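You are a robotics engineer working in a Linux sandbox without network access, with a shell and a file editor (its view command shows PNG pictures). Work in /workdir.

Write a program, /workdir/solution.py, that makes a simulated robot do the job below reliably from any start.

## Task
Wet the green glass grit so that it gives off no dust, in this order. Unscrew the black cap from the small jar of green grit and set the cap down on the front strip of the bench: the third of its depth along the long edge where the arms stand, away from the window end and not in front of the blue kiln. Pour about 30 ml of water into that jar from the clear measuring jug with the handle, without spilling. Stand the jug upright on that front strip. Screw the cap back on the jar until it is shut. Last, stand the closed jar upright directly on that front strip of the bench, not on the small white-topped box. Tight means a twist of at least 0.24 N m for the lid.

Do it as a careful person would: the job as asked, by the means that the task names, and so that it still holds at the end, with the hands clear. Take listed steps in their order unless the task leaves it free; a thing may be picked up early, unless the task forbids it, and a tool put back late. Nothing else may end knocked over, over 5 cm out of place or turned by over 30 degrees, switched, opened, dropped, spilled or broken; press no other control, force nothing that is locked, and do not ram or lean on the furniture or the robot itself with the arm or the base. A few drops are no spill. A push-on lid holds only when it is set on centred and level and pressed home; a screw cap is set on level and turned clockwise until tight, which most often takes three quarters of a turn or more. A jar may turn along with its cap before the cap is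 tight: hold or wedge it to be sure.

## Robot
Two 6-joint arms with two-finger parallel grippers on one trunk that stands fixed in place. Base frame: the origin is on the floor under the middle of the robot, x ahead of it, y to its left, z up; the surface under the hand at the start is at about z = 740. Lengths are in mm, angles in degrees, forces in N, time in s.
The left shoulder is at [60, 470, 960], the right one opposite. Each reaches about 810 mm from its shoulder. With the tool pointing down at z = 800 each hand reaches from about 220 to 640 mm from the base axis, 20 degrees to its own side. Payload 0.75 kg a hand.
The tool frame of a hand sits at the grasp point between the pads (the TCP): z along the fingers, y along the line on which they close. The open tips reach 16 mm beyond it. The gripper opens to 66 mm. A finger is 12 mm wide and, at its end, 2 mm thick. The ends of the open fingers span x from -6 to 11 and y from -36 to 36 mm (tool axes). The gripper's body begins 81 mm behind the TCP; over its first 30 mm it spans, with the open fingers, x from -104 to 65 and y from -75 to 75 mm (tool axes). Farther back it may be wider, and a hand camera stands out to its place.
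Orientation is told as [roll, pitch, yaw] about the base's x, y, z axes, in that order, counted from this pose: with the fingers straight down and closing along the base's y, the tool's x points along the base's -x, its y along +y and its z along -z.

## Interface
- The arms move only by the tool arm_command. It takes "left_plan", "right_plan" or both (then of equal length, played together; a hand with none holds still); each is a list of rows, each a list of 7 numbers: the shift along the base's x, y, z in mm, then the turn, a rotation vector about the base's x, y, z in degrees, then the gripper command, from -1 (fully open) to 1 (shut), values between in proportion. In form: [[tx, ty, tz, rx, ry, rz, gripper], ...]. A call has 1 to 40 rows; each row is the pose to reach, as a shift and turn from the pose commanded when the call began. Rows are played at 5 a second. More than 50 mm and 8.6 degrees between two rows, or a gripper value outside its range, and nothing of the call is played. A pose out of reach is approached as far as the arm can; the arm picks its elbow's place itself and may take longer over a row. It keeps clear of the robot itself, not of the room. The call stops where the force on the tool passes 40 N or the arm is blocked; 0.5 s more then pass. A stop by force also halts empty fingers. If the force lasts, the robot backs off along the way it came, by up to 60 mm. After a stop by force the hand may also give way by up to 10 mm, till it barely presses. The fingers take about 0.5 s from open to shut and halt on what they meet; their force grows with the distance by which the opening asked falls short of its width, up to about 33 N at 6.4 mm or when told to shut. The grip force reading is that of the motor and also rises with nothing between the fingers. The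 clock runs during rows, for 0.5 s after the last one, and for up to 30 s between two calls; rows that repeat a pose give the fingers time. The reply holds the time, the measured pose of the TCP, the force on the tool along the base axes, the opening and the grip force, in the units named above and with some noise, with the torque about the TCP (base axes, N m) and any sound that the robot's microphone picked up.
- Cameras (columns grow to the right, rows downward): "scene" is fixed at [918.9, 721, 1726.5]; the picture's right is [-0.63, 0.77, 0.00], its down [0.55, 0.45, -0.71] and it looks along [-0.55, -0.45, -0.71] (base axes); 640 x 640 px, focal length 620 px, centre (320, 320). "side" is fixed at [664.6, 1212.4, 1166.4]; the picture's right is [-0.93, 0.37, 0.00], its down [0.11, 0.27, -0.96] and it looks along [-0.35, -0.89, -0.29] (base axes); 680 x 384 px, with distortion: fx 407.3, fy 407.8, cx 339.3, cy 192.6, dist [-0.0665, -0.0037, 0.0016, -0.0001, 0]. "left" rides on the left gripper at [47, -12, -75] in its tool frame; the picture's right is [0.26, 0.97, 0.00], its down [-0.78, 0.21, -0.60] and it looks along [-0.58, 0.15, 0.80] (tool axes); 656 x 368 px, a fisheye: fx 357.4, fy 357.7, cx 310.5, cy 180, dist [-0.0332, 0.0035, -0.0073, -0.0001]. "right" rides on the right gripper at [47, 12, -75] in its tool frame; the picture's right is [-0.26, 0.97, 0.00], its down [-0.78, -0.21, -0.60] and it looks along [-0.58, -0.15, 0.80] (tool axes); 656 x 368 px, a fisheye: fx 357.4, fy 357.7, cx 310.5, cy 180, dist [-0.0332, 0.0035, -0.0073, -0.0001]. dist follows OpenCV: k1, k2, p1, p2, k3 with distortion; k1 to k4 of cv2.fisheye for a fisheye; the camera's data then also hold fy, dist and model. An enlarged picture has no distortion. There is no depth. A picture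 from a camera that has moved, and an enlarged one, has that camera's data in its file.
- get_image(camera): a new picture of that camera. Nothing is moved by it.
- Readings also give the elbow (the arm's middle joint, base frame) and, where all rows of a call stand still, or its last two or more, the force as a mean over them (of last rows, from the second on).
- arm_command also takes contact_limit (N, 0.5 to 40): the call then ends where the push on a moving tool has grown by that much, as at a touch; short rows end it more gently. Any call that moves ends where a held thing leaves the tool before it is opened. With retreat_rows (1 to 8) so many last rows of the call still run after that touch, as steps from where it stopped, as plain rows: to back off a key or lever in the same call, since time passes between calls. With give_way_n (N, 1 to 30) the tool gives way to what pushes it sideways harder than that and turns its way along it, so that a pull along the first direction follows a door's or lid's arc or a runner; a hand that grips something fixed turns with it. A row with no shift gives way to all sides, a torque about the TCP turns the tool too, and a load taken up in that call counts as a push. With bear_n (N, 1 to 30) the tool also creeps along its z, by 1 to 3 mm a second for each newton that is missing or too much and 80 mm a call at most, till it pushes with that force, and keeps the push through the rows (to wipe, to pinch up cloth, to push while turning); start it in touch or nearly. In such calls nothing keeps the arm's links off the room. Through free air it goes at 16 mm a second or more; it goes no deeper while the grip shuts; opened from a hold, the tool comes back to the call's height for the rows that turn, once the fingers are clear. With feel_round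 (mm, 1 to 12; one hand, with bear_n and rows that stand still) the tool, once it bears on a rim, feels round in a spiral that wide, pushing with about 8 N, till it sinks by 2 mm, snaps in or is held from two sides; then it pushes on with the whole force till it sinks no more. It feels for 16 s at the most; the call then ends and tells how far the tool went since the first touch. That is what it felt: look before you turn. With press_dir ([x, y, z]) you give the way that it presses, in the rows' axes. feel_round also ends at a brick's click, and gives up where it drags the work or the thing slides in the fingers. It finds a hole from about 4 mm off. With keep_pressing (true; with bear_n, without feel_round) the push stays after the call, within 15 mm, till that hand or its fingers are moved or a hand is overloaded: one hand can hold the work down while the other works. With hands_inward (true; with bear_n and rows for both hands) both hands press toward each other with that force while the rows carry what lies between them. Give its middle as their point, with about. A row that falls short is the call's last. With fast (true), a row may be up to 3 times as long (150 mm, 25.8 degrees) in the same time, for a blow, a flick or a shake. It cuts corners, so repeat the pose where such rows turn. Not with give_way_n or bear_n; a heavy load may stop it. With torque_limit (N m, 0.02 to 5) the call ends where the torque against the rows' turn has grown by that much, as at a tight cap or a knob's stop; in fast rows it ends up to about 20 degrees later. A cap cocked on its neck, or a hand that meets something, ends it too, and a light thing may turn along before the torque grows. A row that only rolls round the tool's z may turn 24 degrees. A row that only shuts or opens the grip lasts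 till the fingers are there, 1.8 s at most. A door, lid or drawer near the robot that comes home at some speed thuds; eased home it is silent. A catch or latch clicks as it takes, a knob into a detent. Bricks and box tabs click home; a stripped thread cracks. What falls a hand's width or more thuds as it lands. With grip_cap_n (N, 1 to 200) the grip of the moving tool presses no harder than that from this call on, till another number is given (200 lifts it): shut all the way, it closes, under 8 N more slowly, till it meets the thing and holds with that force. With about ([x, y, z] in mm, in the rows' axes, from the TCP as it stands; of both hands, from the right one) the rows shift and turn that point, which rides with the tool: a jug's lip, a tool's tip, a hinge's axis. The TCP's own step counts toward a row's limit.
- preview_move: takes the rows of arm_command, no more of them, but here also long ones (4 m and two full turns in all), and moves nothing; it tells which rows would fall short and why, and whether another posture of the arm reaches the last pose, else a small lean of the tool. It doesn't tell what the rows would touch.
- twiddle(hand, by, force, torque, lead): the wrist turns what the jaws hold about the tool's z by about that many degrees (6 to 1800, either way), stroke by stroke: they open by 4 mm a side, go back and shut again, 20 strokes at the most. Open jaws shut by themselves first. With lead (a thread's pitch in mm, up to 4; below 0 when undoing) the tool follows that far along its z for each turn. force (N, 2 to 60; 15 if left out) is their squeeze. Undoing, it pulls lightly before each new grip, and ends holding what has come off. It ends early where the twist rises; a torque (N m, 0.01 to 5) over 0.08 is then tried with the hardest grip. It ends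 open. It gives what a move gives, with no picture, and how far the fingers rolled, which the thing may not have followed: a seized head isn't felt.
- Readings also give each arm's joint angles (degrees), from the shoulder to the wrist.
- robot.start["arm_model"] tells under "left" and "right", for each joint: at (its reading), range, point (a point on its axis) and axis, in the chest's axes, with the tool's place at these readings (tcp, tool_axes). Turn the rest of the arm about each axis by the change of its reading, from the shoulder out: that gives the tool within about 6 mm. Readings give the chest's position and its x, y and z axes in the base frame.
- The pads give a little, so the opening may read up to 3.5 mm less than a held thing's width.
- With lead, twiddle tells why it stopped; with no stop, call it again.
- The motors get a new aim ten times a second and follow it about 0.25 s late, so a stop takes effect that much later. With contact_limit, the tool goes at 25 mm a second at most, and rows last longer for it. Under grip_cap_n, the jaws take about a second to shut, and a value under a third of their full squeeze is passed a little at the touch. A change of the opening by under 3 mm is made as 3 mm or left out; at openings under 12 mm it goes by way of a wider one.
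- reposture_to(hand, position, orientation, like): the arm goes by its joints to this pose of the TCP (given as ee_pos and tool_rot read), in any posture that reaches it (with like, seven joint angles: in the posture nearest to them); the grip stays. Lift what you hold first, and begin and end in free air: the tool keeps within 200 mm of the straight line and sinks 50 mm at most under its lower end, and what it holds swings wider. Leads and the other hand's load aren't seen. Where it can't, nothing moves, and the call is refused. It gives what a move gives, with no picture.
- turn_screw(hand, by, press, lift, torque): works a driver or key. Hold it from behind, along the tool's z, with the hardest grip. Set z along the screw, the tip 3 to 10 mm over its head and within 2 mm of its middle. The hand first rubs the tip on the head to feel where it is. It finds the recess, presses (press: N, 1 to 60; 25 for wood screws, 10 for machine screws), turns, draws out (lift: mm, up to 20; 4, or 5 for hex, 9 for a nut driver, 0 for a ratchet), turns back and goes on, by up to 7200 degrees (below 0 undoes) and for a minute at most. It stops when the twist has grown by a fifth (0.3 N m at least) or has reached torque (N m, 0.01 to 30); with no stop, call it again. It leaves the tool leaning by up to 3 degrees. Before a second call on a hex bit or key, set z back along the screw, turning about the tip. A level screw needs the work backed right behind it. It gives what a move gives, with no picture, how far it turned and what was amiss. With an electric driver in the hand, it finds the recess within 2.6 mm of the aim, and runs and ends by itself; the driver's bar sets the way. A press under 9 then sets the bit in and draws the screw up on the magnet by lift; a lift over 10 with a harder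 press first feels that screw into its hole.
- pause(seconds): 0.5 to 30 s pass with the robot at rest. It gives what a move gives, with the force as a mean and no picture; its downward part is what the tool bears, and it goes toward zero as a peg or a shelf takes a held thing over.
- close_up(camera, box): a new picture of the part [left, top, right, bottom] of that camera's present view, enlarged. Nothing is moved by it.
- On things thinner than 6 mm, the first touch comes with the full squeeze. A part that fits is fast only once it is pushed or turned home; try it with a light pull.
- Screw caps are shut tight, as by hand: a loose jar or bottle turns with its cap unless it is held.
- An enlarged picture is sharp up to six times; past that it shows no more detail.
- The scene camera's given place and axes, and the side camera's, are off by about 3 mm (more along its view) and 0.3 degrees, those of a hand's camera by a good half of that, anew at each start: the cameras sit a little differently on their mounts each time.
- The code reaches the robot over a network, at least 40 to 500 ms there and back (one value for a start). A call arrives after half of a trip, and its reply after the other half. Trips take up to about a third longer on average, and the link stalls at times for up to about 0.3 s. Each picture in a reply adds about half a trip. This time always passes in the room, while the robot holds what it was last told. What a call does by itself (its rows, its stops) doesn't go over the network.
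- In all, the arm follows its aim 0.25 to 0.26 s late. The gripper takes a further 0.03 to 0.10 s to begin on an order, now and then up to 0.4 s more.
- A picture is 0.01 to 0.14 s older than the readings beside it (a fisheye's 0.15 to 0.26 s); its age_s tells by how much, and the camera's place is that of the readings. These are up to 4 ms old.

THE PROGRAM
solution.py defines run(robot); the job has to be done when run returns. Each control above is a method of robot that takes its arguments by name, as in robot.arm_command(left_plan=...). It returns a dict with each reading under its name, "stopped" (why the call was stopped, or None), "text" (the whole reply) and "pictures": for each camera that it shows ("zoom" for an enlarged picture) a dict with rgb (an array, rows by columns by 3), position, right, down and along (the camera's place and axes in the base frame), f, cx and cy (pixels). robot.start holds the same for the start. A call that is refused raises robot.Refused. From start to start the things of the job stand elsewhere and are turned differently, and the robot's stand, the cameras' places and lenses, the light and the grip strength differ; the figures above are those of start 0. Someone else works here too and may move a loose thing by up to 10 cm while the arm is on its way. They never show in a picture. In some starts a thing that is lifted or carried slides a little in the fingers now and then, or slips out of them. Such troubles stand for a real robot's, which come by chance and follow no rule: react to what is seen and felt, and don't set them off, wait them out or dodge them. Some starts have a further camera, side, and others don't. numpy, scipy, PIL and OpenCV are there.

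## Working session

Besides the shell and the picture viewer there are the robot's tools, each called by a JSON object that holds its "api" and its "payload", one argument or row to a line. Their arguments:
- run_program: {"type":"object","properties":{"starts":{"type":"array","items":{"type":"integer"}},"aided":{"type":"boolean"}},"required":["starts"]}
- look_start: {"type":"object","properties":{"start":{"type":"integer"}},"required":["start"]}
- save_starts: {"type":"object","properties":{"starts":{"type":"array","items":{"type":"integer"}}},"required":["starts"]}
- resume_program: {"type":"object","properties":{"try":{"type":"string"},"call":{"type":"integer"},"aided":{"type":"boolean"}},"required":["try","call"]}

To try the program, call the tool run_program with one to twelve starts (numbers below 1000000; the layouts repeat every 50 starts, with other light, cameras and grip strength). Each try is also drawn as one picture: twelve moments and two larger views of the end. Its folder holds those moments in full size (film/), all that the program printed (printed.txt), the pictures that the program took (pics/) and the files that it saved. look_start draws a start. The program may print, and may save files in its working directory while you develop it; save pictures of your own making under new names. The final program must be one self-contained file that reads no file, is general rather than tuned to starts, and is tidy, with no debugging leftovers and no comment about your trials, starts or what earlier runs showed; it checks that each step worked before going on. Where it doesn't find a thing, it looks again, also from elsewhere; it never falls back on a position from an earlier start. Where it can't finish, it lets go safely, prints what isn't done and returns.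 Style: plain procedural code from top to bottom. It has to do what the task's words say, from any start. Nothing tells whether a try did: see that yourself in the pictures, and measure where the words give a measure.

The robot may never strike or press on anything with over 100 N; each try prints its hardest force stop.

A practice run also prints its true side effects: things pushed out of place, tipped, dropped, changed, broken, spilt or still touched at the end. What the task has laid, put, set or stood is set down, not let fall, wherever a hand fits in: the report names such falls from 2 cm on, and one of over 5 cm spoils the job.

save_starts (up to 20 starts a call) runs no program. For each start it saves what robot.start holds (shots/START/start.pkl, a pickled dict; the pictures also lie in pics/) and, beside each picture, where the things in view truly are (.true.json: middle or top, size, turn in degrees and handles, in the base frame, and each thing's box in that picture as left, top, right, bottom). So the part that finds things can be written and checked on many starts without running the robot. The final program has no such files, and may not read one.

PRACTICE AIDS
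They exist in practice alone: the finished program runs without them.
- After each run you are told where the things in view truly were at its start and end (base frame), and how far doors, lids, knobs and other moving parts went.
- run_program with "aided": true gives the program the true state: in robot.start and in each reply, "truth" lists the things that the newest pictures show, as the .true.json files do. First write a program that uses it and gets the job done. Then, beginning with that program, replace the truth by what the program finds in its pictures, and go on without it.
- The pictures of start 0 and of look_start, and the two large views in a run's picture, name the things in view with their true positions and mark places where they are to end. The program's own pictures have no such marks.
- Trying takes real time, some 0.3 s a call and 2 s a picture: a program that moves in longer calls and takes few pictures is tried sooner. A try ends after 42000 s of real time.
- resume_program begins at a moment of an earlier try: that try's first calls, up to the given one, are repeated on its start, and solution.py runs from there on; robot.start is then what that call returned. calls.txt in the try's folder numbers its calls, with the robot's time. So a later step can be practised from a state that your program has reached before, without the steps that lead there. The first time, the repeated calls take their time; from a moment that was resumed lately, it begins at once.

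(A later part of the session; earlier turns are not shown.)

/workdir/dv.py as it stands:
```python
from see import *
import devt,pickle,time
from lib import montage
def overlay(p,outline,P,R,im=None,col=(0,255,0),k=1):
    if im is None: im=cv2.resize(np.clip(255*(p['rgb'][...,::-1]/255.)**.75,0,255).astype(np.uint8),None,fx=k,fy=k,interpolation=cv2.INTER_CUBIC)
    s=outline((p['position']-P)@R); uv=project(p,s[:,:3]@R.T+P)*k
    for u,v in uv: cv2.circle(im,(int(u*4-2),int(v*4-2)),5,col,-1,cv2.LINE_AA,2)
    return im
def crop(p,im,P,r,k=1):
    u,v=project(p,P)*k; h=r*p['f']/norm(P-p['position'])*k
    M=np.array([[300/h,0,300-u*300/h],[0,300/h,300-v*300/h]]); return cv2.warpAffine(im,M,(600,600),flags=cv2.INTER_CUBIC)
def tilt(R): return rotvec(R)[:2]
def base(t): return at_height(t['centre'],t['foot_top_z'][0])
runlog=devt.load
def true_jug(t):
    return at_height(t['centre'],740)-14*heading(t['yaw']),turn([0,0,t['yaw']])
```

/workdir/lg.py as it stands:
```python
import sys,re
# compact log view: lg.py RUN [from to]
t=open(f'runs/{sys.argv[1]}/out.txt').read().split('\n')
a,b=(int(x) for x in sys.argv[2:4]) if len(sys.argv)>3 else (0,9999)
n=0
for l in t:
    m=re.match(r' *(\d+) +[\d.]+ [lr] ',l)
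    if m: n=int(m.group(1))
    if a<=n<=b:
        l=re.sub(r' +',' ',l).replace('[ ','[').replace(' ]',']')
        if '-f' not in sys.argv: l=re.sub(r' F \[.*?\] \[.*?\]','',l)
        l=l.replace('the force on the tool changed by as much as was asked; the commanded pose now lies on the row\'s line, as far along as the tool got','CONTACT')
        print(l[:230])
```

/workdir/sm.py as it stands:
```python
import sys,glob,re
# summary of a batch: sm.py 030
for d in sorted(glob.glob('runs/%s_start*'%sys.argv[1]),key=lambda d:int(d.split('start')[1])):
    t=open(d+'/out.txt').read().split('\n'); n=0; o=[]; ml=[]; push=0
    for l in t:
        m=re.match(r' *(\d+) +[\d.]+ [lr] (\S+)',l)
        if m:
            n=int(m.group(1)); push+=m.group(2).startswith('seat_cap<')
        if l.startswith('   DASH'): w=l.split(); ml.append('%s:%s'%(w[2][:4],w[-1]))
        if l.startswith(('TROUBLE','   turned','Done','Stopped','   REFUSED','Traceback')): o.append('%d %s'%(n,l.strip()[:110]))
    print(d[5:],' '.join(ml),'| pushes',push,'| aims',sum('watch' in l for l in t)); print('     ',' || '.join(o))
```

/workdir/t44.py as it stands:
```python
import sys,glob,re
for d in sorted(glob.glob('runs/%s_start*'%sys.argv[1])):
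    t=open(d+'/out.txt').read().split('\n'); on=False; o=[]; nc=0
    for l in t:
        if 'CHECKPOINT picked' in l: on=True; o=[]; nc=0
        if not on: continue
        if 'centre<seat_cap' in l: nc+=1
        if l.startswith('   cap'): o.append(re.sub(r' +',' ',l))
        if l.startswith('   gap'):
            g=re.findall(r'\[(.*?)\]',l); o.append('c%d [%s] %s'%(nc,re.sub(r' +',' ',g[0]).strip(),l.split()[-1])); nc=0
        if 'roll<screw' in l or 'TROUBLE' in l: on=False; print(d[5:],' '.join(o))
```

{"api": "run_program", "payload": {
  "starts": [23,24,26,27,28,30,32,33,35,36,37,39],
  "aided": true
}}

```text
start 23: the program ran to its end; ended at 391 s after 206 calls; force stops 0; side effects: none; picture: runs/033_start23/film.png
truly, at the start (base frame, mm): green frit jar middle [380.0, -150.0, 842.0], turned -90.0 degrees; lid middle [380.0, -150.0, 876.0], turned -90.0 degrees; bench front strip top [400.0, 150.0, 740.0], turned -90.0 degrees; measuring jug middle [394.0, 127.0, 812.0], turned 121.0 degrees; dark lens box middle [380.0, -150.0, 773.0], turned -90.0 degrees; lid middle [635.0, -145.0, 810.0], turned -90.0 degrees; ultraviolet lamp slider middle [555.0, -29.0, 769.0], slid to -0.0 (shut 0.0, open 8.0); ultraviolet hand lamp middle [555.0, -27.0, 754.0], turned -90.0 degrees; quench jar middle [625.0, -230.0, 790.0], turned -90.0 degrees
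truly, at the end (base frame, mm): green frit jar middle [394.0, -305.0, 776.0], turned -116.0 degrees; lid middle [394.0, -305.0, 810.0], turned -31.0 degrees; bench front strip top [400.0, 150.0, 740.0], turned -90.0 degrees; measuring jug middle [432.0, 180.0, 812.0], turned 71.0 degrees; dark lens box middle [379.0, -150.0, 773.0], turned -90.0 degrees; ultraviolet lamp slider middle [555.0, -29.0, 769.0], slid to -0.0 (shut 0.0, open 8.0); ultraviolet hand lamp middle [555.0, -27.0, 754.0], turned -90.0 degrees; lid middle [635.0, -145.0, 810.0], turned -90.0 degrees; lid middle [650.0, -80.0, 810.0], turned -90.0 degrees; coral frit jar middle [635.0, -145.0, 776.0], turned -90.0 degrees; quench jar middle [625.0, -230.0, 790.0], turned -90.0 degrees; cobalt frit jar middle [650.0, -80.0, 776.0], turned -90.0 degrees; cobalt rod end middle [576.0, -335.0, 747.0], turned -100.0 degrees; scrap glass tin middle [600.0, -335.0, 770.0], turned -90.0 degrees; sea green rod end middle [592.0, -335.0, 747.0], turned -92.0 degrees; coral rod end middle [608.0, -335.0, 747.0], turned -84.0 degrees
truly, parts that move: ultraviolet lamp slider slides from 0 (shut) to 8 (open) mm: -0 at the start, -0 to -0 on the way, -0 at the end; lighter button slides from 0 (shut) to 6 (open) mm: -0 at the start, -0 to -0 on the way, -0 at the end; tweezer arm turns from 0 (shut) to 5 (open) degrees: -0 at the start, -0 to -0 on the way, -0 at the end; kiln door turns from 0 (shut) to 92 (open) degrees: 0 at the start, 0 to 0 on the way, 0 at the end

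start 24: the program ran to its end; ended at 352 s after 210 calls; force stops 0; side effects: none; picture: runs/033_start24/film.png
truly, at the start (base frame, mm): green frit jar middle [330.0, -150.0, 842.0], turned -90.0 degrees; lid middle [330.0, -150.0, 876.0], turned -90.0 degrees; bench front strip top [350.0, 150.0, 740.0], turned -90.0 degrees; measuring jug middle [371.0, 223.0, 812.0], turned -23.0 degrees; dark lens box middle [330.0, -150.0, 773.0], turned -90.0 degrees; lid middle [585.0, -145.0, 810.0], turned -90.0 degrees; ultraviolet lamp slider middle [505.0, -29.0, 769.0], slid to -0.0 (shut 0.0, open 8.0); lighter button middle [505.0, 237.0, 761.0], slid to -0.0 (shut 0.0, open 6.0); ultraviolet hand lamp middle [505.0, -27.0, 754.0], turned -90.0 degrees; lid middle [600.0, -80.0, 810.0], turned -90.0 degrees; quench jar middle [575.0, -230.0, 790.0], turned -90.0 degrees; spark lighter middle [505.0, 207.0, 750.0], turned -90.0 degrees; coral frit jar middle [585.0, -145.0, 776.0], turned -90.0 degrees
truly, at the end (base frame, mm): green frit jar middle [335.0, -316.0, 776.0], turned -119.0 degrees; lid middle [335.0, -316.0, 810.0], turned -40.0 degrees; bench front strip top [350.0, 150.0, 740.0], turned -90.0 degrees; measuring jug middle [396.0, 130.0, 812.0], turned 45.0 degrees; dark lens box middle [330.0, -149.0, 773.0], turned -90.0 degrees; ultraviolet lamp slider middle [505.0, -29.0, 769.0], slid to -0.0 (shut 0.0, open 8.0); ultraviolet hand lamp middle [505.0, -27.0, 754.0], turned -90.0 degrees; lid middle [585.0, -145.0, 810.0], turned -90.0 degrees; lid middle [600.0, -80.0, 810.0], turned -90.0 degrees; coral frit jar middle [585.0, -145.0, 776.0], turned -90.0 degrees; quench jar middle [575.0, -230.0, 790.0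], turned -90.0 degrees; cobalt frit jar middle [600.0, -80.0, 776.0], turned -90.0 degrees; scrap glass tin middle [550.0, -335.0, 770.0], turned -90.0 degrees; frit dish middle [635.0, 5.0, 753.0], turned -90.0 degrees; white rod end middle [574.0, -335.0, 747.0], turned -76.0 degrees
truly, parts that move: ultraviolet lamp slider slides from 0 (shut) to 8 (open) mm: -0 at the start, -0 to -0 on the way, -0 at the end; lighter button slides from 0 (shut) to 6 (open) mm: -0 at the start, -0 to -0 on the way, -0 at the end; tweezer arm turns from 0 (shut) to 5 (open) degrees: -0 at the start, -0 to -0 on the way, -0 at the end; kiln door turns from 0 (shut) to 92 (open) degrees: 0 at the start, 0 to 0 on the way, 0 at the end; kiln rod flap turns from 0 (shut) to 120 (open) degrees: -0 at the start, -0 to -0 on the way, -0 at the end; top drawer slides from 0 (shut) to 290 (open) mm: 0 at the start, 0 to 0 on the way, 0 at the end

start 26: the program ran to its end; ended at 480 s after 286 calls; force stops 0; side effects: none; picture: runs/033_start26/film.png
truly, at the start (base frame, mm): green frit jar middle [330.0, -150.0, 842.0], turned -90.0 degrees; lid middle [330.0, -150.0, 876.0], turned -90.0 degrees; bench front strip top [350.0, 150.0, 740.0], turned -90.0 degrees; measuring jug middle [335.0, 214.0, 812.0], turned -129.0 degrees; dark lens box middle [330.0, -150.0, 773.0], turned -90.0 degrees; lid middle [585.0, -145.0, 810.0], turned -90.0 degrees; quench jar middle [575.0, -230.0, 790.0], turned -90.0 degrees; ultraviolet lamp slider middle [505.0, -29.0, 769.0], slid to -0.0 (shut 0.0, open 8.0); scrap glass tin middle [550.0, -335.0, 770.0], turned -90.0 degrees; cobalt rod end middle [526.0, -335.0, 747.0], turned -100.0 degrees; lid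 middle [600.0, -80.0, 810.0], turned -90.0 degrees; coral frit jar middle [585.0, -145.0, 776.0], turned -90.0 degrees; sea green rod end middle [542.0, -335.0, 747.0], turned -92.0 degrees; ultraviolet hand lamp middle [505.0, -27.0, 754.0], turned -90.0 degrees; coral rod end middle [558.0, -335.0, 747.0], turned -84.0 degrees; white rod end middle [574.0, -335.0, 747.0], turned -76.0 degrees
truly, at the end (base frame, mm): green frit jar middle [338.0, -316.0, 776.0], turned -113.0 degrees; lid middle [338.0, -316.0, 810.0], turned -21.0 degrees; bench front strip top [350.0, 150.0, 740.0], turned -90.0 degrees; measuring jug middle [398.0, 140.0, 812.0], turned 53.0 degrees; dark lens box middle [330.0, -150.0, 773.0], turned -90.0 degrees; ultraviolet lamp slider middle [505.0, -29.0, 769.0], slid to -0.0 (shut 0.0, open 8.0); ultraviolet hand lamp middle [505.0, -27.0, 754.0], turned -90.0 degrees; lid middle [585.0, -145.0, 810.0], turned -90.0 degrees; lid middle [600.0, -80.0, 810.0], turned -90.0 degrees; coral frit jar middle [585.0, -145.0, 776.0], turned -90.0 degrees; quench jar middle [575.0, -230.0, 790.0], turned -90.0 degrees; cobalt frit jar middle [600.0, -80.0, 776.0], turned -90.0 degrees; cobalt rod end middle [526.0, -335.0, 747.0], turned -100.0 degrees; scrap glass tin middle [550.0, -335.0, 770.0], turned -90.0 degrees; sea green rod end middle [542.0, -335.0, 747.0], turned -92.0 degrees; frit dish middle [635.0, 5.0, 753.0], turned -90.0 degrees
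truly, parts that move: ultraviolet lamp slider slides from 0 (shut) to 8 (open) mm: -0 at the start, -0 to -0 on the way, -0 at the end; lighter button slides from 0 (shut) to 6 (open) mm: -0 at the start, -0 to -0 on the way, -0 at the end; tweezer arm turns from 0 (shut) to 5 (open) degrees: -0 at the start, -0 to -0 on the way, -0 at the end; kiln door turns from 0 (shut) to 92 (open) degrees: 0 at the start, 0 to 0 on the way, 0 at the end

start 27: the program ran to its end; ended at 343 s after 200 calls; force stops 0; side effects: none; picture: runs/033_start27/film.png
truly, at the start (base frame, mm): green frit jar middle [380.0, -150.0, 842.0], turned -90.0 degrees; lid middle [380.0, -150.0, 876.0], turned -90.0 degrees; bench front strip top [400.0, 150.0, 740.0], turned -90.0 degrees; measuring jug middle [381.0, 192.0, 812.0], turned -79.0 degrees; dark lens box middle [380.0, -150.0, 773.0], turned -90.0 degrees; lid middle [635.0, -145.0, 810.0], turned -90.0 degrees; ultraviolet lamp slider middle [555.0, -29.0, 769.0], slid to -0.0 (shut 0.0, open 8.0); ultraviolet hand lamp middle [555.0, -27.0, 754.0], turned -90.0 degrees; quench jar middle [625.0, -230.0, 790.0], turned -90.0 degrees
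truly, at the end (base frame, mm): green frit jar middle [387.0, -317.0, 776.0], turned -108.0 degrees; lid middle [387.0, -317.0, 810.0], turned -19.0 degrees; bench front strip top [400.0, 150.0, 740.0], turned -90.0 degrees; measuring jug middle [433.0, 168.0, 812.0], turned 58.0 degrees; dark lens box middle [379.0, -150.0, 773.0], turned -90.0 degrees; ultraviolet lamp slider middle [555.0, -29.0, 769.0], slid to -0.0 (shut 0.0, open 8.0); ultraviolet hand lamp middle [555.0, -27.0, 754.0], turned -90.0 degrees; lid middle [635.0, -145.0, 810.0], turned -90.0 degrees; lid middle [650.0, -80.0, 810.0], turned -90.0 degrees; coral frit jar middle [635.0, -145.0, 776.0], turned -90.0 degrees; quench jar middle [625.0, -230.0, 790.0], turned -90.0 degrees; cobalt frit jar middle [650.0, -80.0, 776.0], turned -90.0 degrees; scrap glass tin middle [600.0, -335.0, 770.0], turned -90.0 degrees; frit dish middle [685.0, 5.0, 753.0], turned -90.0 degrees; white rod end middle [624.0, -335.0, 747.0], turned -76.0 degrees
truly, parts that move: ultraviolet lamp slider slides from 0 (shut) to 8 (open) mm: -0 at the start, -0 to -0 on the way, -0 at the end; lighter button slides from 0 (shut) to 6 (open) mm: -0 at the start, -0 to -0 on the way, -0 at the end; tweezer arm turns from 0 (shut) to 5 (open) degrees: -0 at the start, -0 to -0 on the way, -0 at the end; kiln door turns from 0 (shut) to 92 (open) degrees: 0 at the start, 0 to 0 on the way, 0 at the end; kiln rod flap turns from 0 (shut) to 120 (open) degrees: -0 at the start, -0 to -0 on the way, -0 at the end; top drawer slides from 0 (shut) to 290 (open) mm: 0 at the start, 0 to 0 on the way, 0 at the end

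start 28: the program ran to its end; ended at 392 s after 199 calls; force stops 0; side effects: none; picture: runs/033_start28/film.png
truly, at the start (base frame, mm): green frit jar middle [380.0, -200.0, 842.0], turned -90.0 degrees; lid middle [380.0, -200.0, 876.0], turned -90.0 degrees; bench front strip top [400.0, 100.0, 740.0], turned -90.0 degrees; measuring jug middle [399.0, 134.0, 812.0], turned 1.0 degrees; dark lens box middle [380.0, -200.0, 773.0], turned -90.0 degrees; ultraviolet lamp slider middle [555.0, -79.0, 769.0], slid to -0.0 (shut 0.0, open 8.0); lighter button middle [555.0, 187.0, 761.0], slid to -0.0 (shut 0.0, open 6.0); ultraviolet hand lamp middle [555.0, -77.0, 754.0], turned -90.0 degrees
truly, at the end (base frame, mm): green frit jar middle [384.0, -366.0, 776.0], turned -109.0 degrees; lid middle [384.0, -366.0, 810.0], turned -15.0 degrees; bench front strip top [400.0, 100.0, 740.0], turned -90.0 degrees; measuring jug middle [450.0, 183.0, 812.0], turned 61.0 degrees; dark lens box middle [380.0, -200.0, 773.0], turned -90.0 degrees; ultraviolet lamp slider middle [555.0, -79.0, 769.0], slid to -0.0 (shut 0.0, open 8.0); ultraviolet hand lamp middle [555.0, -77.0, 754.0], turned -90.0 degrees; lid middle [635.0, -195.0, 810.0], turned -90.0 degrees; lid middle [650.0, -130.0, 810.0], turned -90.0 degrees; coral frit jar middle [635.0, -195.0, 776.0], turned -90.0 degrees; quench jar middle [625.0, -280.0, 790.0], turned -90.0 degrees; cobalt frit jar middle [650.0, -130.0, 776.0], turned -90.0 degrees; cobalt rod end middle [576.0, -385.0, 747.0], turned -100.0 degrees; scrap glass tin middle [600.0, -385.0, 770.0], turned -90.0 degrees; frit dish middle [685.0, -45.0, 753.0], turned -90.0 degrees; white rod end middle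 [624.0, -385.0, 747.0], turned -76.0 degrees
truly, parts that move: ultraviolet lamp slider slides from 0 (shut) to 8 (open) mm: -0 at the start, -0 to -0 on the way, -0 at the end; lighter button slides from 0 (shut) to 6 (open) mm: -0 at the start, -0 to -0 on the way, -0 at the end; tweezer arm turns from 0 (shut) to 5 (open) degrees: -0 at the start, -0 to -0 on the way, -0 at the end; kiln door turns from 0 (shut) to 92 (open) degrees: 0 at the start, 0 to 0 on the way, 0 at the end; kiln rod flap turns from 0 (shut) to 120 (open) degrees: -0 at the start, -0 to -0 on the way, -0 at the end; top drawer slides from 0 (shut) to 290 (open) mm: 0 at the start, 0 to 0 on the way, 0 at the end

start 30: the program ran to its end; ended at 363 s after 222 calls; force stops 0; side effects: none; picture: runs/033_start30/film.png
truly, at the start (base frame, mm): green frit jar middle [430.0, -150.0, 842.0], turned -90.0 degrees; lid middle [430.0, -150.0, 876.0], turned -90.0 degrees; bench front strip top [450.0, 150.0, 740.0], turned -90.0 degrees; measuring jug middle [421.0, 63.0, 812.0], turned -72.0 degrees; dark lens box middle [430.0, -150.0, 773.0], turned -90.0 degrees
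truly, at the end (base frame, mm): green frit jar middle [436.0, -317.0, 776.0], turned -107.0 degrees; lid middle [436.0, -317.0, 810.0], turned -10.0 degrees; bench front strip top [450.0, 150.0, 740.0], turned -90.0 degrees; measuring jug middle [486.0, 221.0, 812.0], turned 75.0 degrees; dark lens box middle [430.0, -150.0, 773.0], turned -90.0 degrees; ultraviolet lamp slider middle [605.0, -29.0, 769.0], slid to -0.0 (shut 0.0, open 8.0); ultraviolet hand lamp middle [605.0, -27.0, 754.0], turned -90.0 degrees; lid middle [685.0, -145.0, 810.0], turned -90.0 degrees; lid middle [700.0, -80.0, 810.0], turned -90.0 degrees; coral frit jar middle [685.0, -145.0, 776.0], turned -90.0 degrees; quench jar middle [675.0, -230.0, 790.0], turned -90.0 degrees; cobalt frit jar middle [700.0, -80.0, 776.0], turned -90.0 degrees; scrap glass tin middle [650.0, -335.0, 770.0], turned -90.0 degrees; frit dish middle [735.0, 5.0, 753.0], turned -90.0 degrees; white rod end middle [674.0, -335.0, 747.0], turned -76.0 degrees
truly, parts that move: lighter button slides from 0 (shut) to 6 (open) mm: -0 at the start, -0 to -0 on the way, -0 at the end; tweezer arm turns from 0 (shut) to 5 (open) degrees: -0 at the start, -0 to -0 on the way, -0 at the end; ultraviolet lamp slider slides from 0 (shut) to 8 (open) mm: -0 at the start, -0 to -0 on the way, -0 at the end; kiln door turns from 0 (shut) to 92 (open) degrees: 0 at the start, 0 to 0 on the way, 0 at the end; kiln rod flap turns from 0 (shut) to 120 (open) degrees: -0 at the start, -0 to -0 on the way, -0 at the end; top drawer slides from 0 (shut) to 290 (open) mm: 0 at the start, 0 to 0 on the way, 0 at the end

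start 32: the program ran to its end; ended at 366 s after 204 calls; force stops 0; side effects: none; picture: runs/033_start32/film.png
truly, at the start (base frame, mm): green frit jar middle [430.0, -150.0, 842.0], turned -90.0 degrees; lid middle [430.0, -150.0, 876.0], turned -90.0 degrees; bench front strip top [450.0, 150.0, 740.0], turned -90.0 degrees; measuring jug middle [411.0, 117.0, 812.0], turned 38.0 degrees; dark lens box middle [430.0, -150.0, 773.0], turned -90.0 degrees
truly, at the end (base frame, mm): green frit jar middle [439.0, -318.0, 776.0], turned -111.0 degrees; lid middle [439.0, -318.0, 810.0], turned -15.0 degrees; bench front strip top [450.0, 150.0, 740.0], turned -90.0 degrees; measuring jug middle [483.0, 246.0, 812.0], turned 65.0 degrees; dark lens box middle [430.0, -150.0, 773.0], turned -90.0 degrees; ultraviolet lamp slider middle [605.0, -29.0, 769.0], slid to -0.0 (shut 0.0, open 8.0); ultraviolet hand lamp middle [605.0, -27.0, 754.0], turned -90.0 degrees; lid middle [685.0, -145.0, 810.0], turned -90.0 degrees; lid middle [700.0, -80.0, 810.0], turned -90.0 degrees; coral frit jar middle [685.0, -145.0, 776.0], turned -90.0 degrees; quench jar middle [675.0, -230.0, 790.0], turned -90.0 degrees; cobalt frit jar middle [700.0, -80.0, 776.0], turned -90.0 degrees; scrap glass tin middle [650.0, -335.0, 770.0], turned -90.0 degrees; frit dish middle [735.0, 5.0, 753.0], turned -90.0 degrees; white rod end middle [674.0, -335.0, 747.0], turned -76.0 degrees
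truly, parts that move: ultraviolet lamp slider slides from 0 (shut) to 8 (open) mm: -0 at the start, -0 to -0 on the way, -0 at the end; lighter button slides from 0 (shut) to 6 (open) mm: -0 at the start, -0 to -0 on the way, -0 at the end; tweezer arm turns from 0 (shut) to 5 (open) degrees: -0 at the start, -0 to -0 on the way, -0 at the end; kiln door turns from 0 (shut) to 92 (open) degrees: 0 at the start, 0 to 0 on the way, 0 at the end; kiln rod flap turns from 0 (shut) to 120 (open) degrees: -0 at the start, -0 to -0 on the way, -0 at the end; top drawer slides from 0 (shut) to 290 (open) mm: 0 at the start, 0 to 0 on the way, 0 at the end

start 33: the program ran to its end; ended at 425 s after 234 calls; force stops 0; side effects: none; picture: runs/033_start33/film.png
truly, at the start (base frame, mm): green frit jar middle [330.0, -150.0, 842.0], turned -90.0 degrees; lid middle [330.0, -150.0, 876.0], turned -90.0 degrees; bench front strip top [350.0, 150.0, 740.0], turned -90.0 degrees; measuring jug middle [301.0, 81.0, 812.0], turned -25.0 degrees; dark lens box middle [330.0, -150.0, 773.0], turned -90.0 degrees; ultraviolet lamp slider middle [505.0, -29.0, 769.0], slid to -0.0 (shut 0.0, open 8.0); ultraviolet hand lamp middle [505.0, -27.0, 754.0], turned -90.0 degrees; lighter button middle [505.0, 237.0, 761.0], slid to -0.0 (shut 0.0, open 6.0); lid middle [600.0, -80.0, 810.0], turned -90.0 degrees; lid middle [585.0, -145.0, 810.0], turned -90.0 degrees
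truly, at the end (base frame, mm): green frit jar middle [341.0, -323.0, 776.0], turned -108.0 degrees; lid middle [341.0, -323.0, 810.0], turned -20.0 degrees; bench front strip top [350.0, 150.0, 740.0], turned -90.0 degrees; measuring jug middle [390.0, 131.0, 812.0], turned 53.0 degrees; dark lens box middle [330.0, -150.0, 773.0], turned -90.0 degrees; ultraviolet lamp slider middle [505.0, -29.0, 769.0], slid to -0.0 (shut 0.0, open 8.0); ultraviolet hand lamp middle [505.0, -27.0, 754.0], turned -90.0 degrees; lid middle [585.0, -145.0, 810.0], turned -90.0 degrees; lid middle [600.0, -80.0, 810.0], turned -90.0 degrees; coral frit jar middle [585.0, -145.0, 776.0], turned -90.0 degrees; quench jar middle [575.0, -230.0, 790.0], turned -90.0 degrees; cobalt frit jar middle [600.0, -80.0, 776.0], turned -90.0 degrees; scrap glass tin middle [550.0, -335.0, 770.0], turned -90.0 degrees; frit dish middle [635.0, 5.0, 753.0], turned -90.0 degrees; white rod end middle [574.0, -335.0, 747.0], turned -76.0 degrees
truly, parts that move: ultraviolet lamp slider slides from 0 (shut) to 8 (open) mm: -0 at the start, -0 to -0 on the way, -0 at the end; lighter button slides from 0 (shut) to 6 (open) mm: -0 at the start, -0 to -0 on the way, -0 at the end; tweezer arm turns from 0 (shut) to 5 (open) degrees: -0 at the start, -0 to -0 on the way, -0 at the end; kiln rod flap turns from 0 (shut) to 120 (open) degrees: -0 at the start, -0 to -0 on the way, -0 at the end; kiln door turns from 0 (shut) to 92 (open) degrees: 0 at the start, 0 to 0 on the way, 0 at the end

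start 35: the program ran to its end; ended at 380 s after 211 calls; force stops 0; side effects: none; picture: runs/033_start35/film.png
truly, at the start (base frame, mm): green frit jar middle [380.0, -200.0, 842.0], turned -90.0 degrees; lid middle [380.0, -200.0, 876.0], turned -90.0 degrees; bench front strip top [400.0, 100.0, 740.0], turned -90.0 degrees; measuring jug middle [371.0, 130.0, 812.0], turned 105.0 degrees; dark lens box middle [380.0, -200.0, 773.0], turned -90.0 degrees; lid middle [635.0, -195.0, 810.0], turned -90.0 degrees; ultraviolet lamp slider middle [555.0, -79.0, 769.0], slid to -0.0 (shut 0.0, open 8.0); quench jar middle [625.0, -280.0, 790.0], turned -90.0 degrees; lid middle [650.0, -130.0, 810.0], turned -90.0 degrees; ultraviolet hand lamp middle [555.0, -77.0, 754.0], turned -90.0 degrees; coral frit jar middle [635.0, -195.0, 776.0], turned -90.0 degrees; scrap glass tin middle [600.0, -385.0, 770.0], turned -90.0 degrees; lighter button middle [555.0, 187.0, 761.0], slid to -0.0 (shut 0.0, open 6.0); cobalt frit jar middle [650.0, -130.0, 776.0], turned -90.0 degrees
truly, at the end (base frame, mm): green frit jar middle [391.0, -369.0, 776.0], turned -106.0 degrees; lid middle [391.0, -369.0, 810.0], turned -77.0 degrees; bench front strip top [400.0, 100.0, 740.0], turned -90.0 degrees; measuring jug middle [431.0, 182.0, 812.0], turned 68.0 degrees; dark lens box middle [381.0, -200.0, 773.0], turned -90.0 degrees; ultraviolet hand lamp middle [555.0, -77.0, 754.0], turned -90.0 degrees; lid middle [635.0, -195.0, 810.0], turned -90.0 degrees; lid middle [650.0, -130.0, 810.0], turned -90.0 degrees; coral frit jar middle [635.0, -195.0, 776.0], turned -90.0 degrees; cobalt frit jar middle [650.0, -130.0, 776.0], turned -90.0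 degrees; quench jar middle [625.0, -280.0, 790.0], turned -90.0 degrees; scrap glass tin middle [600.0, -385.0, 770.0], turned -90.0 degrees; frit dish middle [685.0, -45.0, 753.0], turned -90.0 degrees; white rod end middle [624.0, -385.0, 747.0], turned -76.0 degrees
truly, parts that move: ultraviolet lamp slider slides from 0 (shut) to 8 (open) mm: -0 at the start, -0 to -0 on the way, -0 at the end; lighter button slides from 0 (shut) to 6 (open) mm: -0 at the start, -0 to -0 on the way, -0 at the end; tweezer arm turns from 0 (shut) to 5 (open) degrees: -0 at the start, -0 to -0 on the way, -0 at the end; kiln door turns from 0 (shut) to 92 (open) degrees: 0 at the start, 0 to 0 on the way, 0 at the end; kiln rod flap turns from 0 (shut) to 120 (open) degrees: -0 at the start, -0 to -0 on the way, -0 at the end; top drawer slides from 0 (shut) to 290 (open) mm: 0 at the start, 0 to 0 on the way, 0 at the end

start 36: the program ran to its end; ended at 611 s after 340 calls; force stops 0; side effects: none; picture: runs/033_start36/film.png
truly, at the start (base frame, mm): green frit jar middle [330.0, -150.0, 842.0], turned -90.0 degrees; lid middle [330.0, -150.0, 876.0], turned -90.0 degrees; bench front strip top [350.0, 150.0, 740.0], turned -90.0 degrees; measuring jug middle [321.0, 222.0, 812.0], turned -157.0 degrees; dark lens box middle [330.0, -150.0, 773.0], turned -90.0 degrees; ultraviolet lamp slider middle [505.0, -29.0, 769.0], slid to -0.0 (shut 0.0, open 8.0); lighter button middle [505.0, 237.0, 761.0], slid to -0.0 (shut 0.0, open 6.0); ultraviolet hand lamp middle [505.0, -27.0, 754.0], turned -90.0 degrees; lid middle [585.0, -145.0, 810.0], turned -90.0 degrees; spark lighter middle [505.0, 207.0, 750.0], turned -90.0 degrees
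truly, at the end (base frame, mm): green frit jar middle [339.0, -316.0, 776.0], turned -104.0 degrees; lid middle [339.0, -316.0, 810.0], turned -26.0 degrees; bench front strip top [350.0, 150.0, 740.0], turned -90.0 degrees; measuring jug middle [392.0, 136.0, 812.0], turned 51.0 degrees; dark lens box middle [330.0, -149.0, 773.0], turned -90.0 degrees; ultraviolet lamp slider middle [505.0, -29.0, 769.0], slid to -0.0 (shut 0.0, open 8.0); ultraviolet hand lamp middle [505.0, -27.0, 754.0], turned -90.0 degrees; lid middle [585.0, -145.0, 810.0], turned -90.0 degrees; lid middle [600.0, -80.0, 810.0], turned -90.0 degrees; coral frit jar middle [585.0, -145.0, 776.0], turned -90.0 degrees; cobalt frit jar middle [600.0, -80.0, 776.0], turned -90.0 degrees; quench jar middle [575.0, -230.0, 790.0], turned -90.0 degrees; scrap glass tin middle [550.0, -335.0, 770.0], turned -90.0 degrees; frit dish middle [635.0, 5.0, 753.0], turned -90.0 degrees; white rod end middle [574.0, -335.0, 747.0], turned -76.0 degrees
truly, parts that move: ultraviolet lamp slider slides from 0 (shut) to 8 (open) mm: -0 at the start, -0 to -0 on the way, -0 at the end; lighter button slides from 0 (shut) to 6 (open) mm: -0 at the start, -0 to -0 on the way, -0 at the end; tweezer arm turns from 0 (shut) to 5 (open) degrees: -0 at the start, -0 to -0 on the way, -0 at the end; kiln door turns from 0 (shut) to 92 (open) degrees: 0 at the start, 0 to 0 on the way, 0 at the end; kiln rod flap turns from 0 (shut) to 120 (open) degrees: -0 at the start, -0 to -0 on the way, -0 at the end; top drawer slides from 0 (shut) to 290 (open) mm: 0 at the start, 0 to 0 on the way, 0 at the end

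start 37: the program ran to its end; ended at 368 s after 204 calls; force stops 0; side effects: none; picture: runs/033_start37/film.png
truly, at the start (base frame, mm): green frit jar middle [430.0, -150.0, 842.0], turned -90.0 degrees; lid middle [430.0, -150.0, 876.0], turned -90.0 degrees; bench front strip top [450.0, 150.0, 740.0], turned -90.0 degrees; measuring jug middle [471.0, 234.0, 812.0], turned 54.0 degrees; dark lens box middle [430.0, -150.0, 773.0], turned -90.0 degrees
truly, at the end (base frame, mm): green frit jar middle [439.0, -315.0, 776.0], turned -107.0 degrees; lid middle [439.0, -315.0, 810.0], turned -16.0 degrees; measuring jug middle [493.0, 244.0, 812.0], turned 68.0 degrees; dark lens box middle [430.0, -150.0, 773.0], turned -90.0 degrees; ultraviolet lamp slider middle [605.0, -29.0, 769.0], slid to -0.0 (shut 0.0, open 8.0); ultraviolet hand lamp middle [605.0, -27.0, 754.0], turned -90.0 degrees; lid middle [685.0, -145.0, 810.0], turned -90.0 degrees; lid middle [700.0, -80.0, 810.0], turned -90.0 degrees; coral frit jar middle [685.0, -145.0, 776.0], turned -90.0 degrees; quench jar middle [675.0, -230.0, 790.0], turned -90.0 degrees; cobalt frit jar middle [700.0, -80.0, 776.0], turned -90.0 degrees; scrap glass tin middle [650.0, -335.0, 770.0], turned -90.0 degrees; frit dish middle [735.0, 5.0, 753.0], turned -90.0 degrees; white rod end middle [674.0, -335.0, 747.0], turned -76.0 degrees
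truly, parts that move: ultraviolet lamp slider slides from 0 (shut) to 8 (open) mm: -0 at the start, -0 to -0 on the way, -0 at the end; lighter button slides from 0 (shut) to 6 (open) mm: -0 at the start, -0 to -0 on the way, -0 at the end; tweezer arm turns from 0 (shut) to 5 (open) degrees: -0 at the start, -0 to -0 on the way, -0 at the end; kiln door turns from 0 (shut) to 92 (open) degrees: 0 at the start, 0 to 0 on the way, 0 at the end; kiln rod flap turns from 0 (shut) to 120 (open) degrees: -0 at the start, -0 to -0 on the way, -0 at the end; top drawer slides from 0 (shut) to 290 (open) mm: 0 at the start, 0 to 0 on the way, 0 at the end

start 39: the program ran to its end; ended at 399 s after 248 calls; force stops 0; side effects: none; picture: runs/033_start39/film.png
truly, at the start (base frame, mm): green frit jar middle [430.0, -150.0, 842.0], turned -90.0 degrees; lid middle [430.0, -150.0, 876.0], turned -90.0 degrees; bench front strip top [450.0, 150.0, 740.0], turned -90.0 degrees; measuring jug middle [407.0, 88.0, 812.0], turned 1.0 degrees; dark lens box middle [430.0, -150.0, 773.0], turned -90.0 degrees
truly, at the end (base frame, mm): green frit jar middle [438.0, -316.0, 776.0], turned -109.0 degrees; lid middle [438.0, -316.0, 810.0], turned -46.0 degrees; bench front strip top [450.0, 150.0, 740.0], turned -90.0 degrees; measuring jug middle [492.0, 233.0, 812.0], turned 65.0 degrees; dark lens box middle [430.0, -150.0, 773.0], turned -90.0 degrees; ultraviolet lamp slider middle [605.0, -29.0, 769.0], slid to -0.0 (shut 0.0, open 8.0); ultraviolet hand lamp middle [605.0, -27.0, 754.0], turned -90.0 degrees; lid middle [685.0, -145.0, 810.0], turned -90.0 degrees; lid middle [700.0, -80.0, 810.0], turned -90.0 degrees; coral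 frit jar middle [685.0, -145.0, 776.0], turned -90.0 degrees; quench jar middle [675.0, -230.0, 790.0], turned -90.0 degrees; cobalt frit jar middle [700.0, -80.0, 776.0], turned -90.0 degrees; scrap glass tin middle [650.0, -335.0, 770.0], turned -90.0 degrees; white rod end middle [674.0, -335.0, 747.0], turned -76.0 degrees; frit dish middle [735.0, 5.0, 753.0], turned -90.0 degrees
truly, parts that move: ultraviolet lamp slider slides from 0 (shut) to 8 (open) mm: -0 at the start, -0 to -0 on the way, -0 at the end; lighter button slides from 0 (shut) to 6 (open) mm: -0 at the start, -0 to -0 on the way, -0 at the end; tweezer arm turns from 0 (shut) to 5 (open) degrees: -0 at the start, -0 to -0 on the way, -0 at the end; kiln door turns from 0 (shut) to 92 (open) degrees: 0 at the start, 0 to 0 on the way, 0 at the end; kiln rod flap turns from 0 (shut) to 120 (open) degrees: -0 at the start, -0 to -0 on the way, -0 at the end; top drawer slides from 0 (shut) to 290 (open) mm: 0 at the start, 0 to 0 on the way, 0 at the end
```

```bash
cd /workdir; python3 sm.py 033; python3 t44.py 033 | cut -c1-260; grep -h capped runs/033*/out.txt | cut -c1-40 | tr '\n' ' '
```

```text
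033_start23 63.0:0.0 66.2:0.0 69.4:0.4 72.7:10.1 74.7:23.9 74.8:31.6 | pushes 2 | aims 4
      193 turned 266 slit 0.07 || 206 Done.
033_start24 63.0:0.0 66.2:0.0 69.4:0.0 72.7:3.8 75.5:21.9 75.9:31.6 | pushes 2 | aims 4
      197 turned 284 slit -0.02 || 210 Done.
033_start26 63.0:0.0 66.2:0.0 69.4:0.4 72.7:7.4 69.7:7.4 72.9:11.1 75.5:21.9 76.0:33.3 | pushes 1 | aims 6
      169 TROUBLE shut_jar the cap cannot be made out over the jar || 203 TROUBLE shut_jar the cap cannot be made out over the jar || 273 turned 265 slit -0.02 || 286 Done.
033_start27 63.0:0.0 66.2:0.0 69.4:0.4 72.7:8.2 75.0:23.1 75.3:33.3 | pushes 1 | aims 4
      187 turned 268 slit 0.09 || 200 Done.
033_start28 63.0:0.0 66.2:0.0 69.4:0.6 72.7:14.3 74.1:28.0 | pushes 1 | aims 4
      186 turned 264 slit 0.03 || 199 Done.
033_start30 63.0:0.0 66.2:0.0 69.4:0.0 72.7:9.7 74.8:26.8 | pushes 3 | aims 4
      209 turned 265 slit 0.12 || 222 Done.
033_start32 63.0:0.0 66.2:0.0 69.4:0.0 72.7:7.4 75.2:20.4 75.9:30.8 | pushes 1 | aims 4
      191 turned 264 slit -0.03 || 204 Done.
033_start33 63.0:0.0 66.2:0.0 69.4:2.7 72.4:8.8 69.4:9.3 72.6:21.1 73.2:24.1 74.3:26.0 75.2:49.5 | pushes 1 | aims 6
      221 turned 265 slit -0.02 || 234 Done.
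033_start35 63.0:0.0 66.2:0.0 69.4:0.8 72.7:16.8 73.8:26.4 73.4:34.1 | pushes 1 | aims 4
      198 turned 335 slit 0.0 || 211 Done.
033_start36 63.0:0.0 66.2:0.0 63.2:0.0 66.4:0.0 69.7:2.1 72.7:16.4 73.9:28.0 | pushes 3 | aims 6
      169 TROUBLE shut_jar the cap cannot be made out over the jar || 203 TROUBLE shut_jar the cap cannot be made out over the jar || 237 TROUBLE shut_jar the cap cannot be made out over the jar || 327 turned 261 slit -0.02 || 340 Done.
033_start37 63.0:0.0 66.2:0.0 69.4:0.2 72.7:9.5 74.8:21.1 75.5:36.1 | pushes 1 | aims 4
      191 turned 267 slit 0.0 || 204 Done.
033_start39 63.0:0.0 66.2:0.0 69.4:0.0 72.7:7.1 75.2:24.3 75.1:33.3 | pushes 4 | aims 4
      235 turned 298 slit 0.01 || 248 Done.
033_start23  cap [-1.2 -0.9 0. ] 0.8 c0 [3.1 -3. 82.3] 0.39 c0 [-1.5 2.6 80.3] 0.53 c1 [-0.4 0.6 76.] 0.54 c5 [0.2 2.7 70.3] 0.47
033_start24  cap [-1.6 -0. 0. ] 0.75 c0 [1.2 1.2 78.5] 0.37 c0 [1.4 -1.6 76.6] 0.49 c0 [0.3 -1.3 77.3] 0.47 c1 [-0. -1.7 74.6] 0.53 c6 [0.1 0.6 68.7] 0.52
033_start26  cap [-2.6 1.5 0. ] 0.81 c0 [3.7 -6.7 84.5] 0.29 c0 [3.7 -6. 84.8] 0.29
033_start26  cap [-2.9 1.4 0. ] 0.82 c0 [1.7 -2.2 85.2] 0.37 c0 [1.7 -2.2 85.2] 0.37
033_start26  cap [-3. 1.3 0. ] 0.82 c0 [2. -2.3 82.8] 0.42 c0 [-0.5 -0.9 79.7] 0.54 c1 [-0.2 0.8 69.1] 0.51
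033_start27  cap [-2.2 0.3 0. ] 0.82 c0 [-1.8 2.3 80.9] 0.56 c0 [-0.2 -0.9 75.] 0.57 c2 [0.3 -0.6 68.7] 0.53
033_start28  cap [-1.9 0.6 0. ] 0.77 c0 [3.1 0.4 82.1] 0.44 c0 [-0. -1.5 77.] 0.56 c4 [0.1 0.2 69.1] 0.53
033_start30  cap [-2.4 0.1 0. ] 0.81 c0 [-1.6 0.9 79.5] 0.51 c0 [-0. 0.4 78.1] 0.52 c0 [-0.3 -0.6 72.8] 0.54 c5 [0.6 0.1 72.] 0.54 c3 [0. -0.4 70.5] 0.54
033_start32  cap [-4.1 1.7 0. ] 0.78 c0 [-1.2 -0.5 78.8] 0.49 c0 [-0.2 -0.6 78.2] 0.48 c2 [0.1 -0.3 67.5] 0.61
033_start33  cap [-1. -1.1 0. ] 0.81 c0 [-2.8 1.5 81.1] 0.47 c0 [-0.5 -1. 78.5] 0.48 c5 [-0.1 0.2 68.2] 0.56
033_start35  cap [-3. 1.4 0. ] 0.81 c0 [-2.9 -0.1 80.3] 0.48 c0 [-2. -1.7 77.4] 0.51 c6 [-1.5 -2.2 67.8] 0.45
033_start36  cap [-2.2 0.6 0. ] 0.78 c0 [2.7 -3.6 84.] 0.36 c0 [2.7 -3.6 84.] 0.36
033_start36  cap [-2.7 1.6 0. ] 0.8 c0 [3.5 -5.8 82.6] 0.31 c0 [3.3 -3.6 83.7] 0.3
033_start36  cap [-2.3 0.6 0. ] 0.78 c0 [3.8 -5. 81.8] 0.36 c0 [3.8 -5.1 81.8] 0.36
033_start36  cap [-3. 1.5 0. ] 0.78 c0 [2.5 -2.3 80.4] 0.43 c0 [-0.7 -1.5 79.5] 0.46 c6 [-0.3 -2.2 74.5] 0.55 c4 [-0.5 -0.8 74.] 0.54 c6 [-0.1 -0. 68.] 0.59
033_start37  cap [-3.1 0.8 0. ] 0.8 c0 [2.1 0.1 81.2] 0.38 c0 [-0.3 -0.4 77.8] 0.47 c6 [-0.4 1.4 69.8] 0.51
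033_start39  cap [-3.2 1.7 0. ] 0.84 c0 [-1.1 0.7 80.5] 0.57 c0 [1.3 -1.4 76.3] 0.58 c6 [1.8 -0.6 73.1] 0.56 c6 [1.4 2.9 73.8] 0.55 c6 [3.1 2. 72.9] 0.56 c5 [0.3 0.6 69.7] 0.45
   capped 0.47732230322772506 0.75888563    capped 0.45883514734352215 0.72692320    capped 0.49967737045928157 0.76864783    capped 0.49109033894191556 0.75384517    capped 0.48746533025442706 0.76174145    capped 0.48626929066484864 0.76542837    capped 0.4502027489684126 0.726389838    capped 0.5039538494953257 0.765875623    capped 0.5144799615015297 0.703701110    capped 0.4748123966996025 0.748528533    capped 0.4575353910664158 0.732397718    capped 0.450204776988028 0.7485822719    capped 0.44589222723095145 0.74138799    capped 0.46640721724130807 0.74257596    capped 0.46986190356910856 0.74227427    capped 0.4893905300019567 0.738683731    capped 0.5138299924430796 0.794246989 
```

```bash
cd /workdir && python3 lg.py 033_start33 88 140 | grep -v "^ *box\|true" | cut -c1-170; cat t29.py | head -40
```

```text
 93 148.8 l fingers<gape [289.6 224.4 1053.7] q [47.9 -4.2 96.7 2.1 88.4 1.3] o 35.7
 94 152.6 l reposture<go [399.2 231.6 982.4] q [33.8 -1.1 150.2 -2.3 -53.6 1.7] o 35.7
 examine right jug [388.1 127.8 738.8] [3.4 4. -1.2] 52 0.48
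 96 155.8 l move<take_jug [408.9 225.7 833.8] q [34.1 38.6 144.3 -0.4 -86.5 -0.6] o 35.7
 97 157.1 l move<take_jug [411.6 222.2 842.3] q [34. 37.5 143.9 -1.1 -86.5 -0.7] o 35.7
 examine right jug [388.6 117.4 743.6] [3.9 -6.4 3.6] 52 0.56
 99 160.2 l move<take_jug [445.3 200.5 836.] q [33.9 38.8 135.8 -0.8 -78.8 -0.1] o 35.7
100 161.5 l move<take_jug [447.5 194.5 841.2] q [34.5 38.8 134.9 -0.5 -79.3 -0.4] o 35.7
101 163.5 l fingers<grip [447.8 194.2 841.5] q [34.5 38.8 134.8 -0.5 -79.3 0.] o 7.8
102 165.4 l move<shift [447.4 193.5 864.6] q [34.3 33.1 136.4 -1.2 -74.5 -0.8] o 7.8
CHECKPOINT jug 102 real 252
103 167.6 l move<shift [445.3 195.6 991.] q [34.4 5.5 138.1 -1.6 -48.4 0.5] o 7.8
104 170.7 l travel<bring_jug [470.9 -12.2 1004.] q [52.4 27. 99.4 19.4 -32.6 -11.7] o 7.8
105 174.1 l bring_jug<wet_grit [455.1 -26.2 1010.7] q [57.2 27.9 97.8 34.2 -36.8 -67.6] o 7.8
106 177.8 l bring_jug<wet_grit [436. -39.4 1016.7] q [64.5 29.9 91.4 63.3 -43.7 -102.1] o 7.8
CHECKPOINT brought 106 real 289
107 180.2 r reposture<watch [232.3 -252. 975.9] q [52.4 -29.9 137.1 -0.3 50.5 9.5] o 66.0
 frame [1.6 1.6 1.6] [1.3 1.3 1.9] 0.76
109 183.9 r reposture<watch [404.2 -298. 856.5] q [-0.3 34.3 104.3 56.4 84.9 -140.9] o 66.0
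 frame [-2.4 7. 0.4] [0.2 0.4 1.6] 0.62
 jug [1.1 8.9 -3.8] [2. -0.8 -2.7] 0.38 [0.29, 0.46]
111 187.9 l aim_spout<fill_jar [430.4 -37.9 1011.5] q [65.9 30.6 91. 66.8 -46.7 -102.] o 7.7
 arm miss [0. 0.1 0.1 -0.2 -0.2 0.3]
112 190.3 l aim_spout<fill_jar [431.2 -32.6 1000.5] q [66. 30.8 90.9 71.6 -46.3 -105.2] o 7.7
 frame [-1.6 0.8 -0.] [-1.1 -0.4 0.2] 0.62
 jug [4.5 0.6 0.8] [-1.3 -2.5 3.2] 0.5 [0.5]
115 195.2 l dash<pour [428. -39. 997.9] q [66. 30.8 90.9 70.9 -44.1 -105.9] o 7.7
 alike 1.0
 DASH tilt 63.0 now [-1.1 -1.3 2.6 55.8] level 2.4 ml 0.0
 frame [-1.4 0.4 -0.] [-1.1 -0.4 0.1] 0.64
 jug [-2.1 -5.1 -0.2] [-1. -0.6 0.2] 0.54 [0.54]
118 201.5 l dash<pour [425.5 -45.8 1005.7] q [66. 30.8 90.8 66.4 -43.9 -106.1] o 7.7
 alike 1.0
 DASH tilt 66.23 now [0.1 -1.5 3.3 59.] level 2.4 ml 0.0
 frame [-0.9 -0.4 0.3] [-1. -0.3 0.3] 0.64
 jug [-3.2 -4.3 -0.1] [-0.9 0.1 0.] 0.52 [0.52]
121 207.9 l dash<pour [422.3 -52.8 1010.8] q [66. 30.8 90.8 62.8 -43.2 -107.] o 7.7
 alike 0.98
 DASH tilt 69.46 now [-0.4 -0.6 1.8 62.4] level 5.6 ml 2.7
 frame [-1. -0.7 0.3] [-1.1 -0.4 0.2] 0.61
 jug [-3.3 -3.3 0.2] [-0.9 0.4 0.1] 0.55 [0.55]
124 214.2 l dash<pour [419.1 -59.4 1017.5] q [66. 30.8 90.8 58.5 -43. -106.9] o 6.1
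 alike 0.98
 DASH tilt 72.41 now [0.8 -1.1 2.9 65.5] level 11.4 ml 8.8
 frame [-5.9 13. 0.7] [-0.7 0.2 2.9] 0.62
 jug [-2.8 -10.8 -0.7] [-3.5 -0.2 1.8] 0.53 [0.53]
127 220.0 l back_off<fill_jar [429. -42.2 1015.6] q [66. 30.8 90.8 64.7 -46.8 -100.5] o 6.1
128 222.9 r reposture<watch [231.6 -252.5 975.4] q [52.6 -30. 137.4 -0.5 50.3 9.8] o 66.0
 frame [6.1 6.6 -3.7] [1.3 2.2 2.6] 0.6
130 226.7 r reposture<watch [403.4 -298. 856.6] q [-0.3 34.2 104.4 56.3 84.9 -140.7] o 66.0
 frame [-6.4 15.1 0.8] [-0.6 0.4 3.4] 0.63
 jug [-2. -7.9 2.9] [-2.7 0.5 2.2] 0.37 [0.26, 0.46]
132 230.8 l aim_spout<fill_jar [430.6 -38.7 1003.2] q [65.5 30.7 91.5 66.8 -44.5 -105.2] o 6.1
 arm miss [-0.1 -0.7 -0.4 0.3 0.5 -0.]
133 232.2 l aim_spout<fill_jar [432.5 -38.7 1008.2] q [65.3 30.3 91.1 67.3 -44. -105.7] o 6.1
 arm miss [0.1 -0.3 0. -0.2 -0. 0.5]
134 233.5 l aim_spout<fill_jar [431.8 -39.6 1013.4] q [65.3 29.8 91. 67. -43.6 -105.1] o 6.1
 arm miss [0.1 0.2 0.1 0.1 -0.4 -0.1]
135 235.9 l aim_spout<fill_jar [432. -35.2 1003.7] q [65.3 29.7 91. 71.9 -42.7 -108.6] o 6.1
 frame [-6.6 14.4 0.6] [-0.9 0.2 3.1] 0.62
 jug [1. -3.1 -1.8] [-0.7 -0.7 0.2] 0.49 [0.49]
137 241.3 l dash<pour [425.1 -51.6 1016.1] q [65.2 29.6 91. 62.8 -40.6 -110.5] o 6.1
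 alike 0.97
 DASH tilt 69.41 now [-0.8 1. 3.1 62.5] level 11.8 ml 9.3
 frame [-6. 13.5 0.7] [-0.7 0.2 3.] 0.63
 jug [-0.5 -3.2 0.3] [-0.6 0. -0.2] 0.5 [0.51]
140 247.5 l dash<pour [421.2 -58.3 1022.6] q [65.2 29.5 91. 58.7 -39.9 -110.7] o 6.1
 alike 0.87
 DASH tilt 72.64 now [-1. 1.6 3.7 65.7] level 22.8 ml 21.1
 frame [-6.1 14.7 0.6] [-0.4 0.4 3.1] 0.62
 jug [-1.7 -2.2 0.6] [-0.3 0.5 0.2] 0.53 [0.53]
from dv import *
import sys
def unroll(e,k=8):
    p=e['picture']
    P,R=true_jug(e['truth']['measuring jug'])
    P,R,m=fit([p],lambda eye:np.r_[jug_body_outline(eye),arc(49.8,1,*visible_half(eye,50),40)],P,LEVEL,[4,4,0,0,0,0])
    zs=np.linspace(35,-5,40*k); an=np.linspace(-75,75,450)
    g=P+(jug_wall(zs)-2.4)[:,None,None]*heading(bearing(p['position']-P)+an)+zs[:,None,None]*UP
    im=sample(p['rgb'],project(p,g))[...,::-1].astype(float); im=np.ascontiguousarray(np.clip(128+2.5*(im-im.mean((0,1))),0,255).astype(np.uint8))
    for z in range(0,35,5):
        v=int((35-z)*k); im[v,::6]=(0,255,255); cv2.putText(im,str(z),(2,v-2),0,.4,(0,255,255),1)
    return im,m
rows=[]
for run in sys.argv[1:]:
    L=runlog(run); ims=[]
    a=[e for e in L if e['tag']=='wet_grit' and e['camera']!='left_zoom'][-2:]; b=[e for e in L if e['tag'] in('after','stand_jug') and e['camera']!='left_zoom'][-2:]
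    for e in (a[0],b[0],a[1],b[1]):
        im,m=unroll(e); cv2.putText(im,'%s %s %s %.2f'%(run,e['tag'],e['camera'],m),(30,14),0,.45,(255,255,255),1); ims.append(im)
    rows.append(np.hstack(ims))
cv2.imwrite('view/a.png',np.vstack(rows))
```

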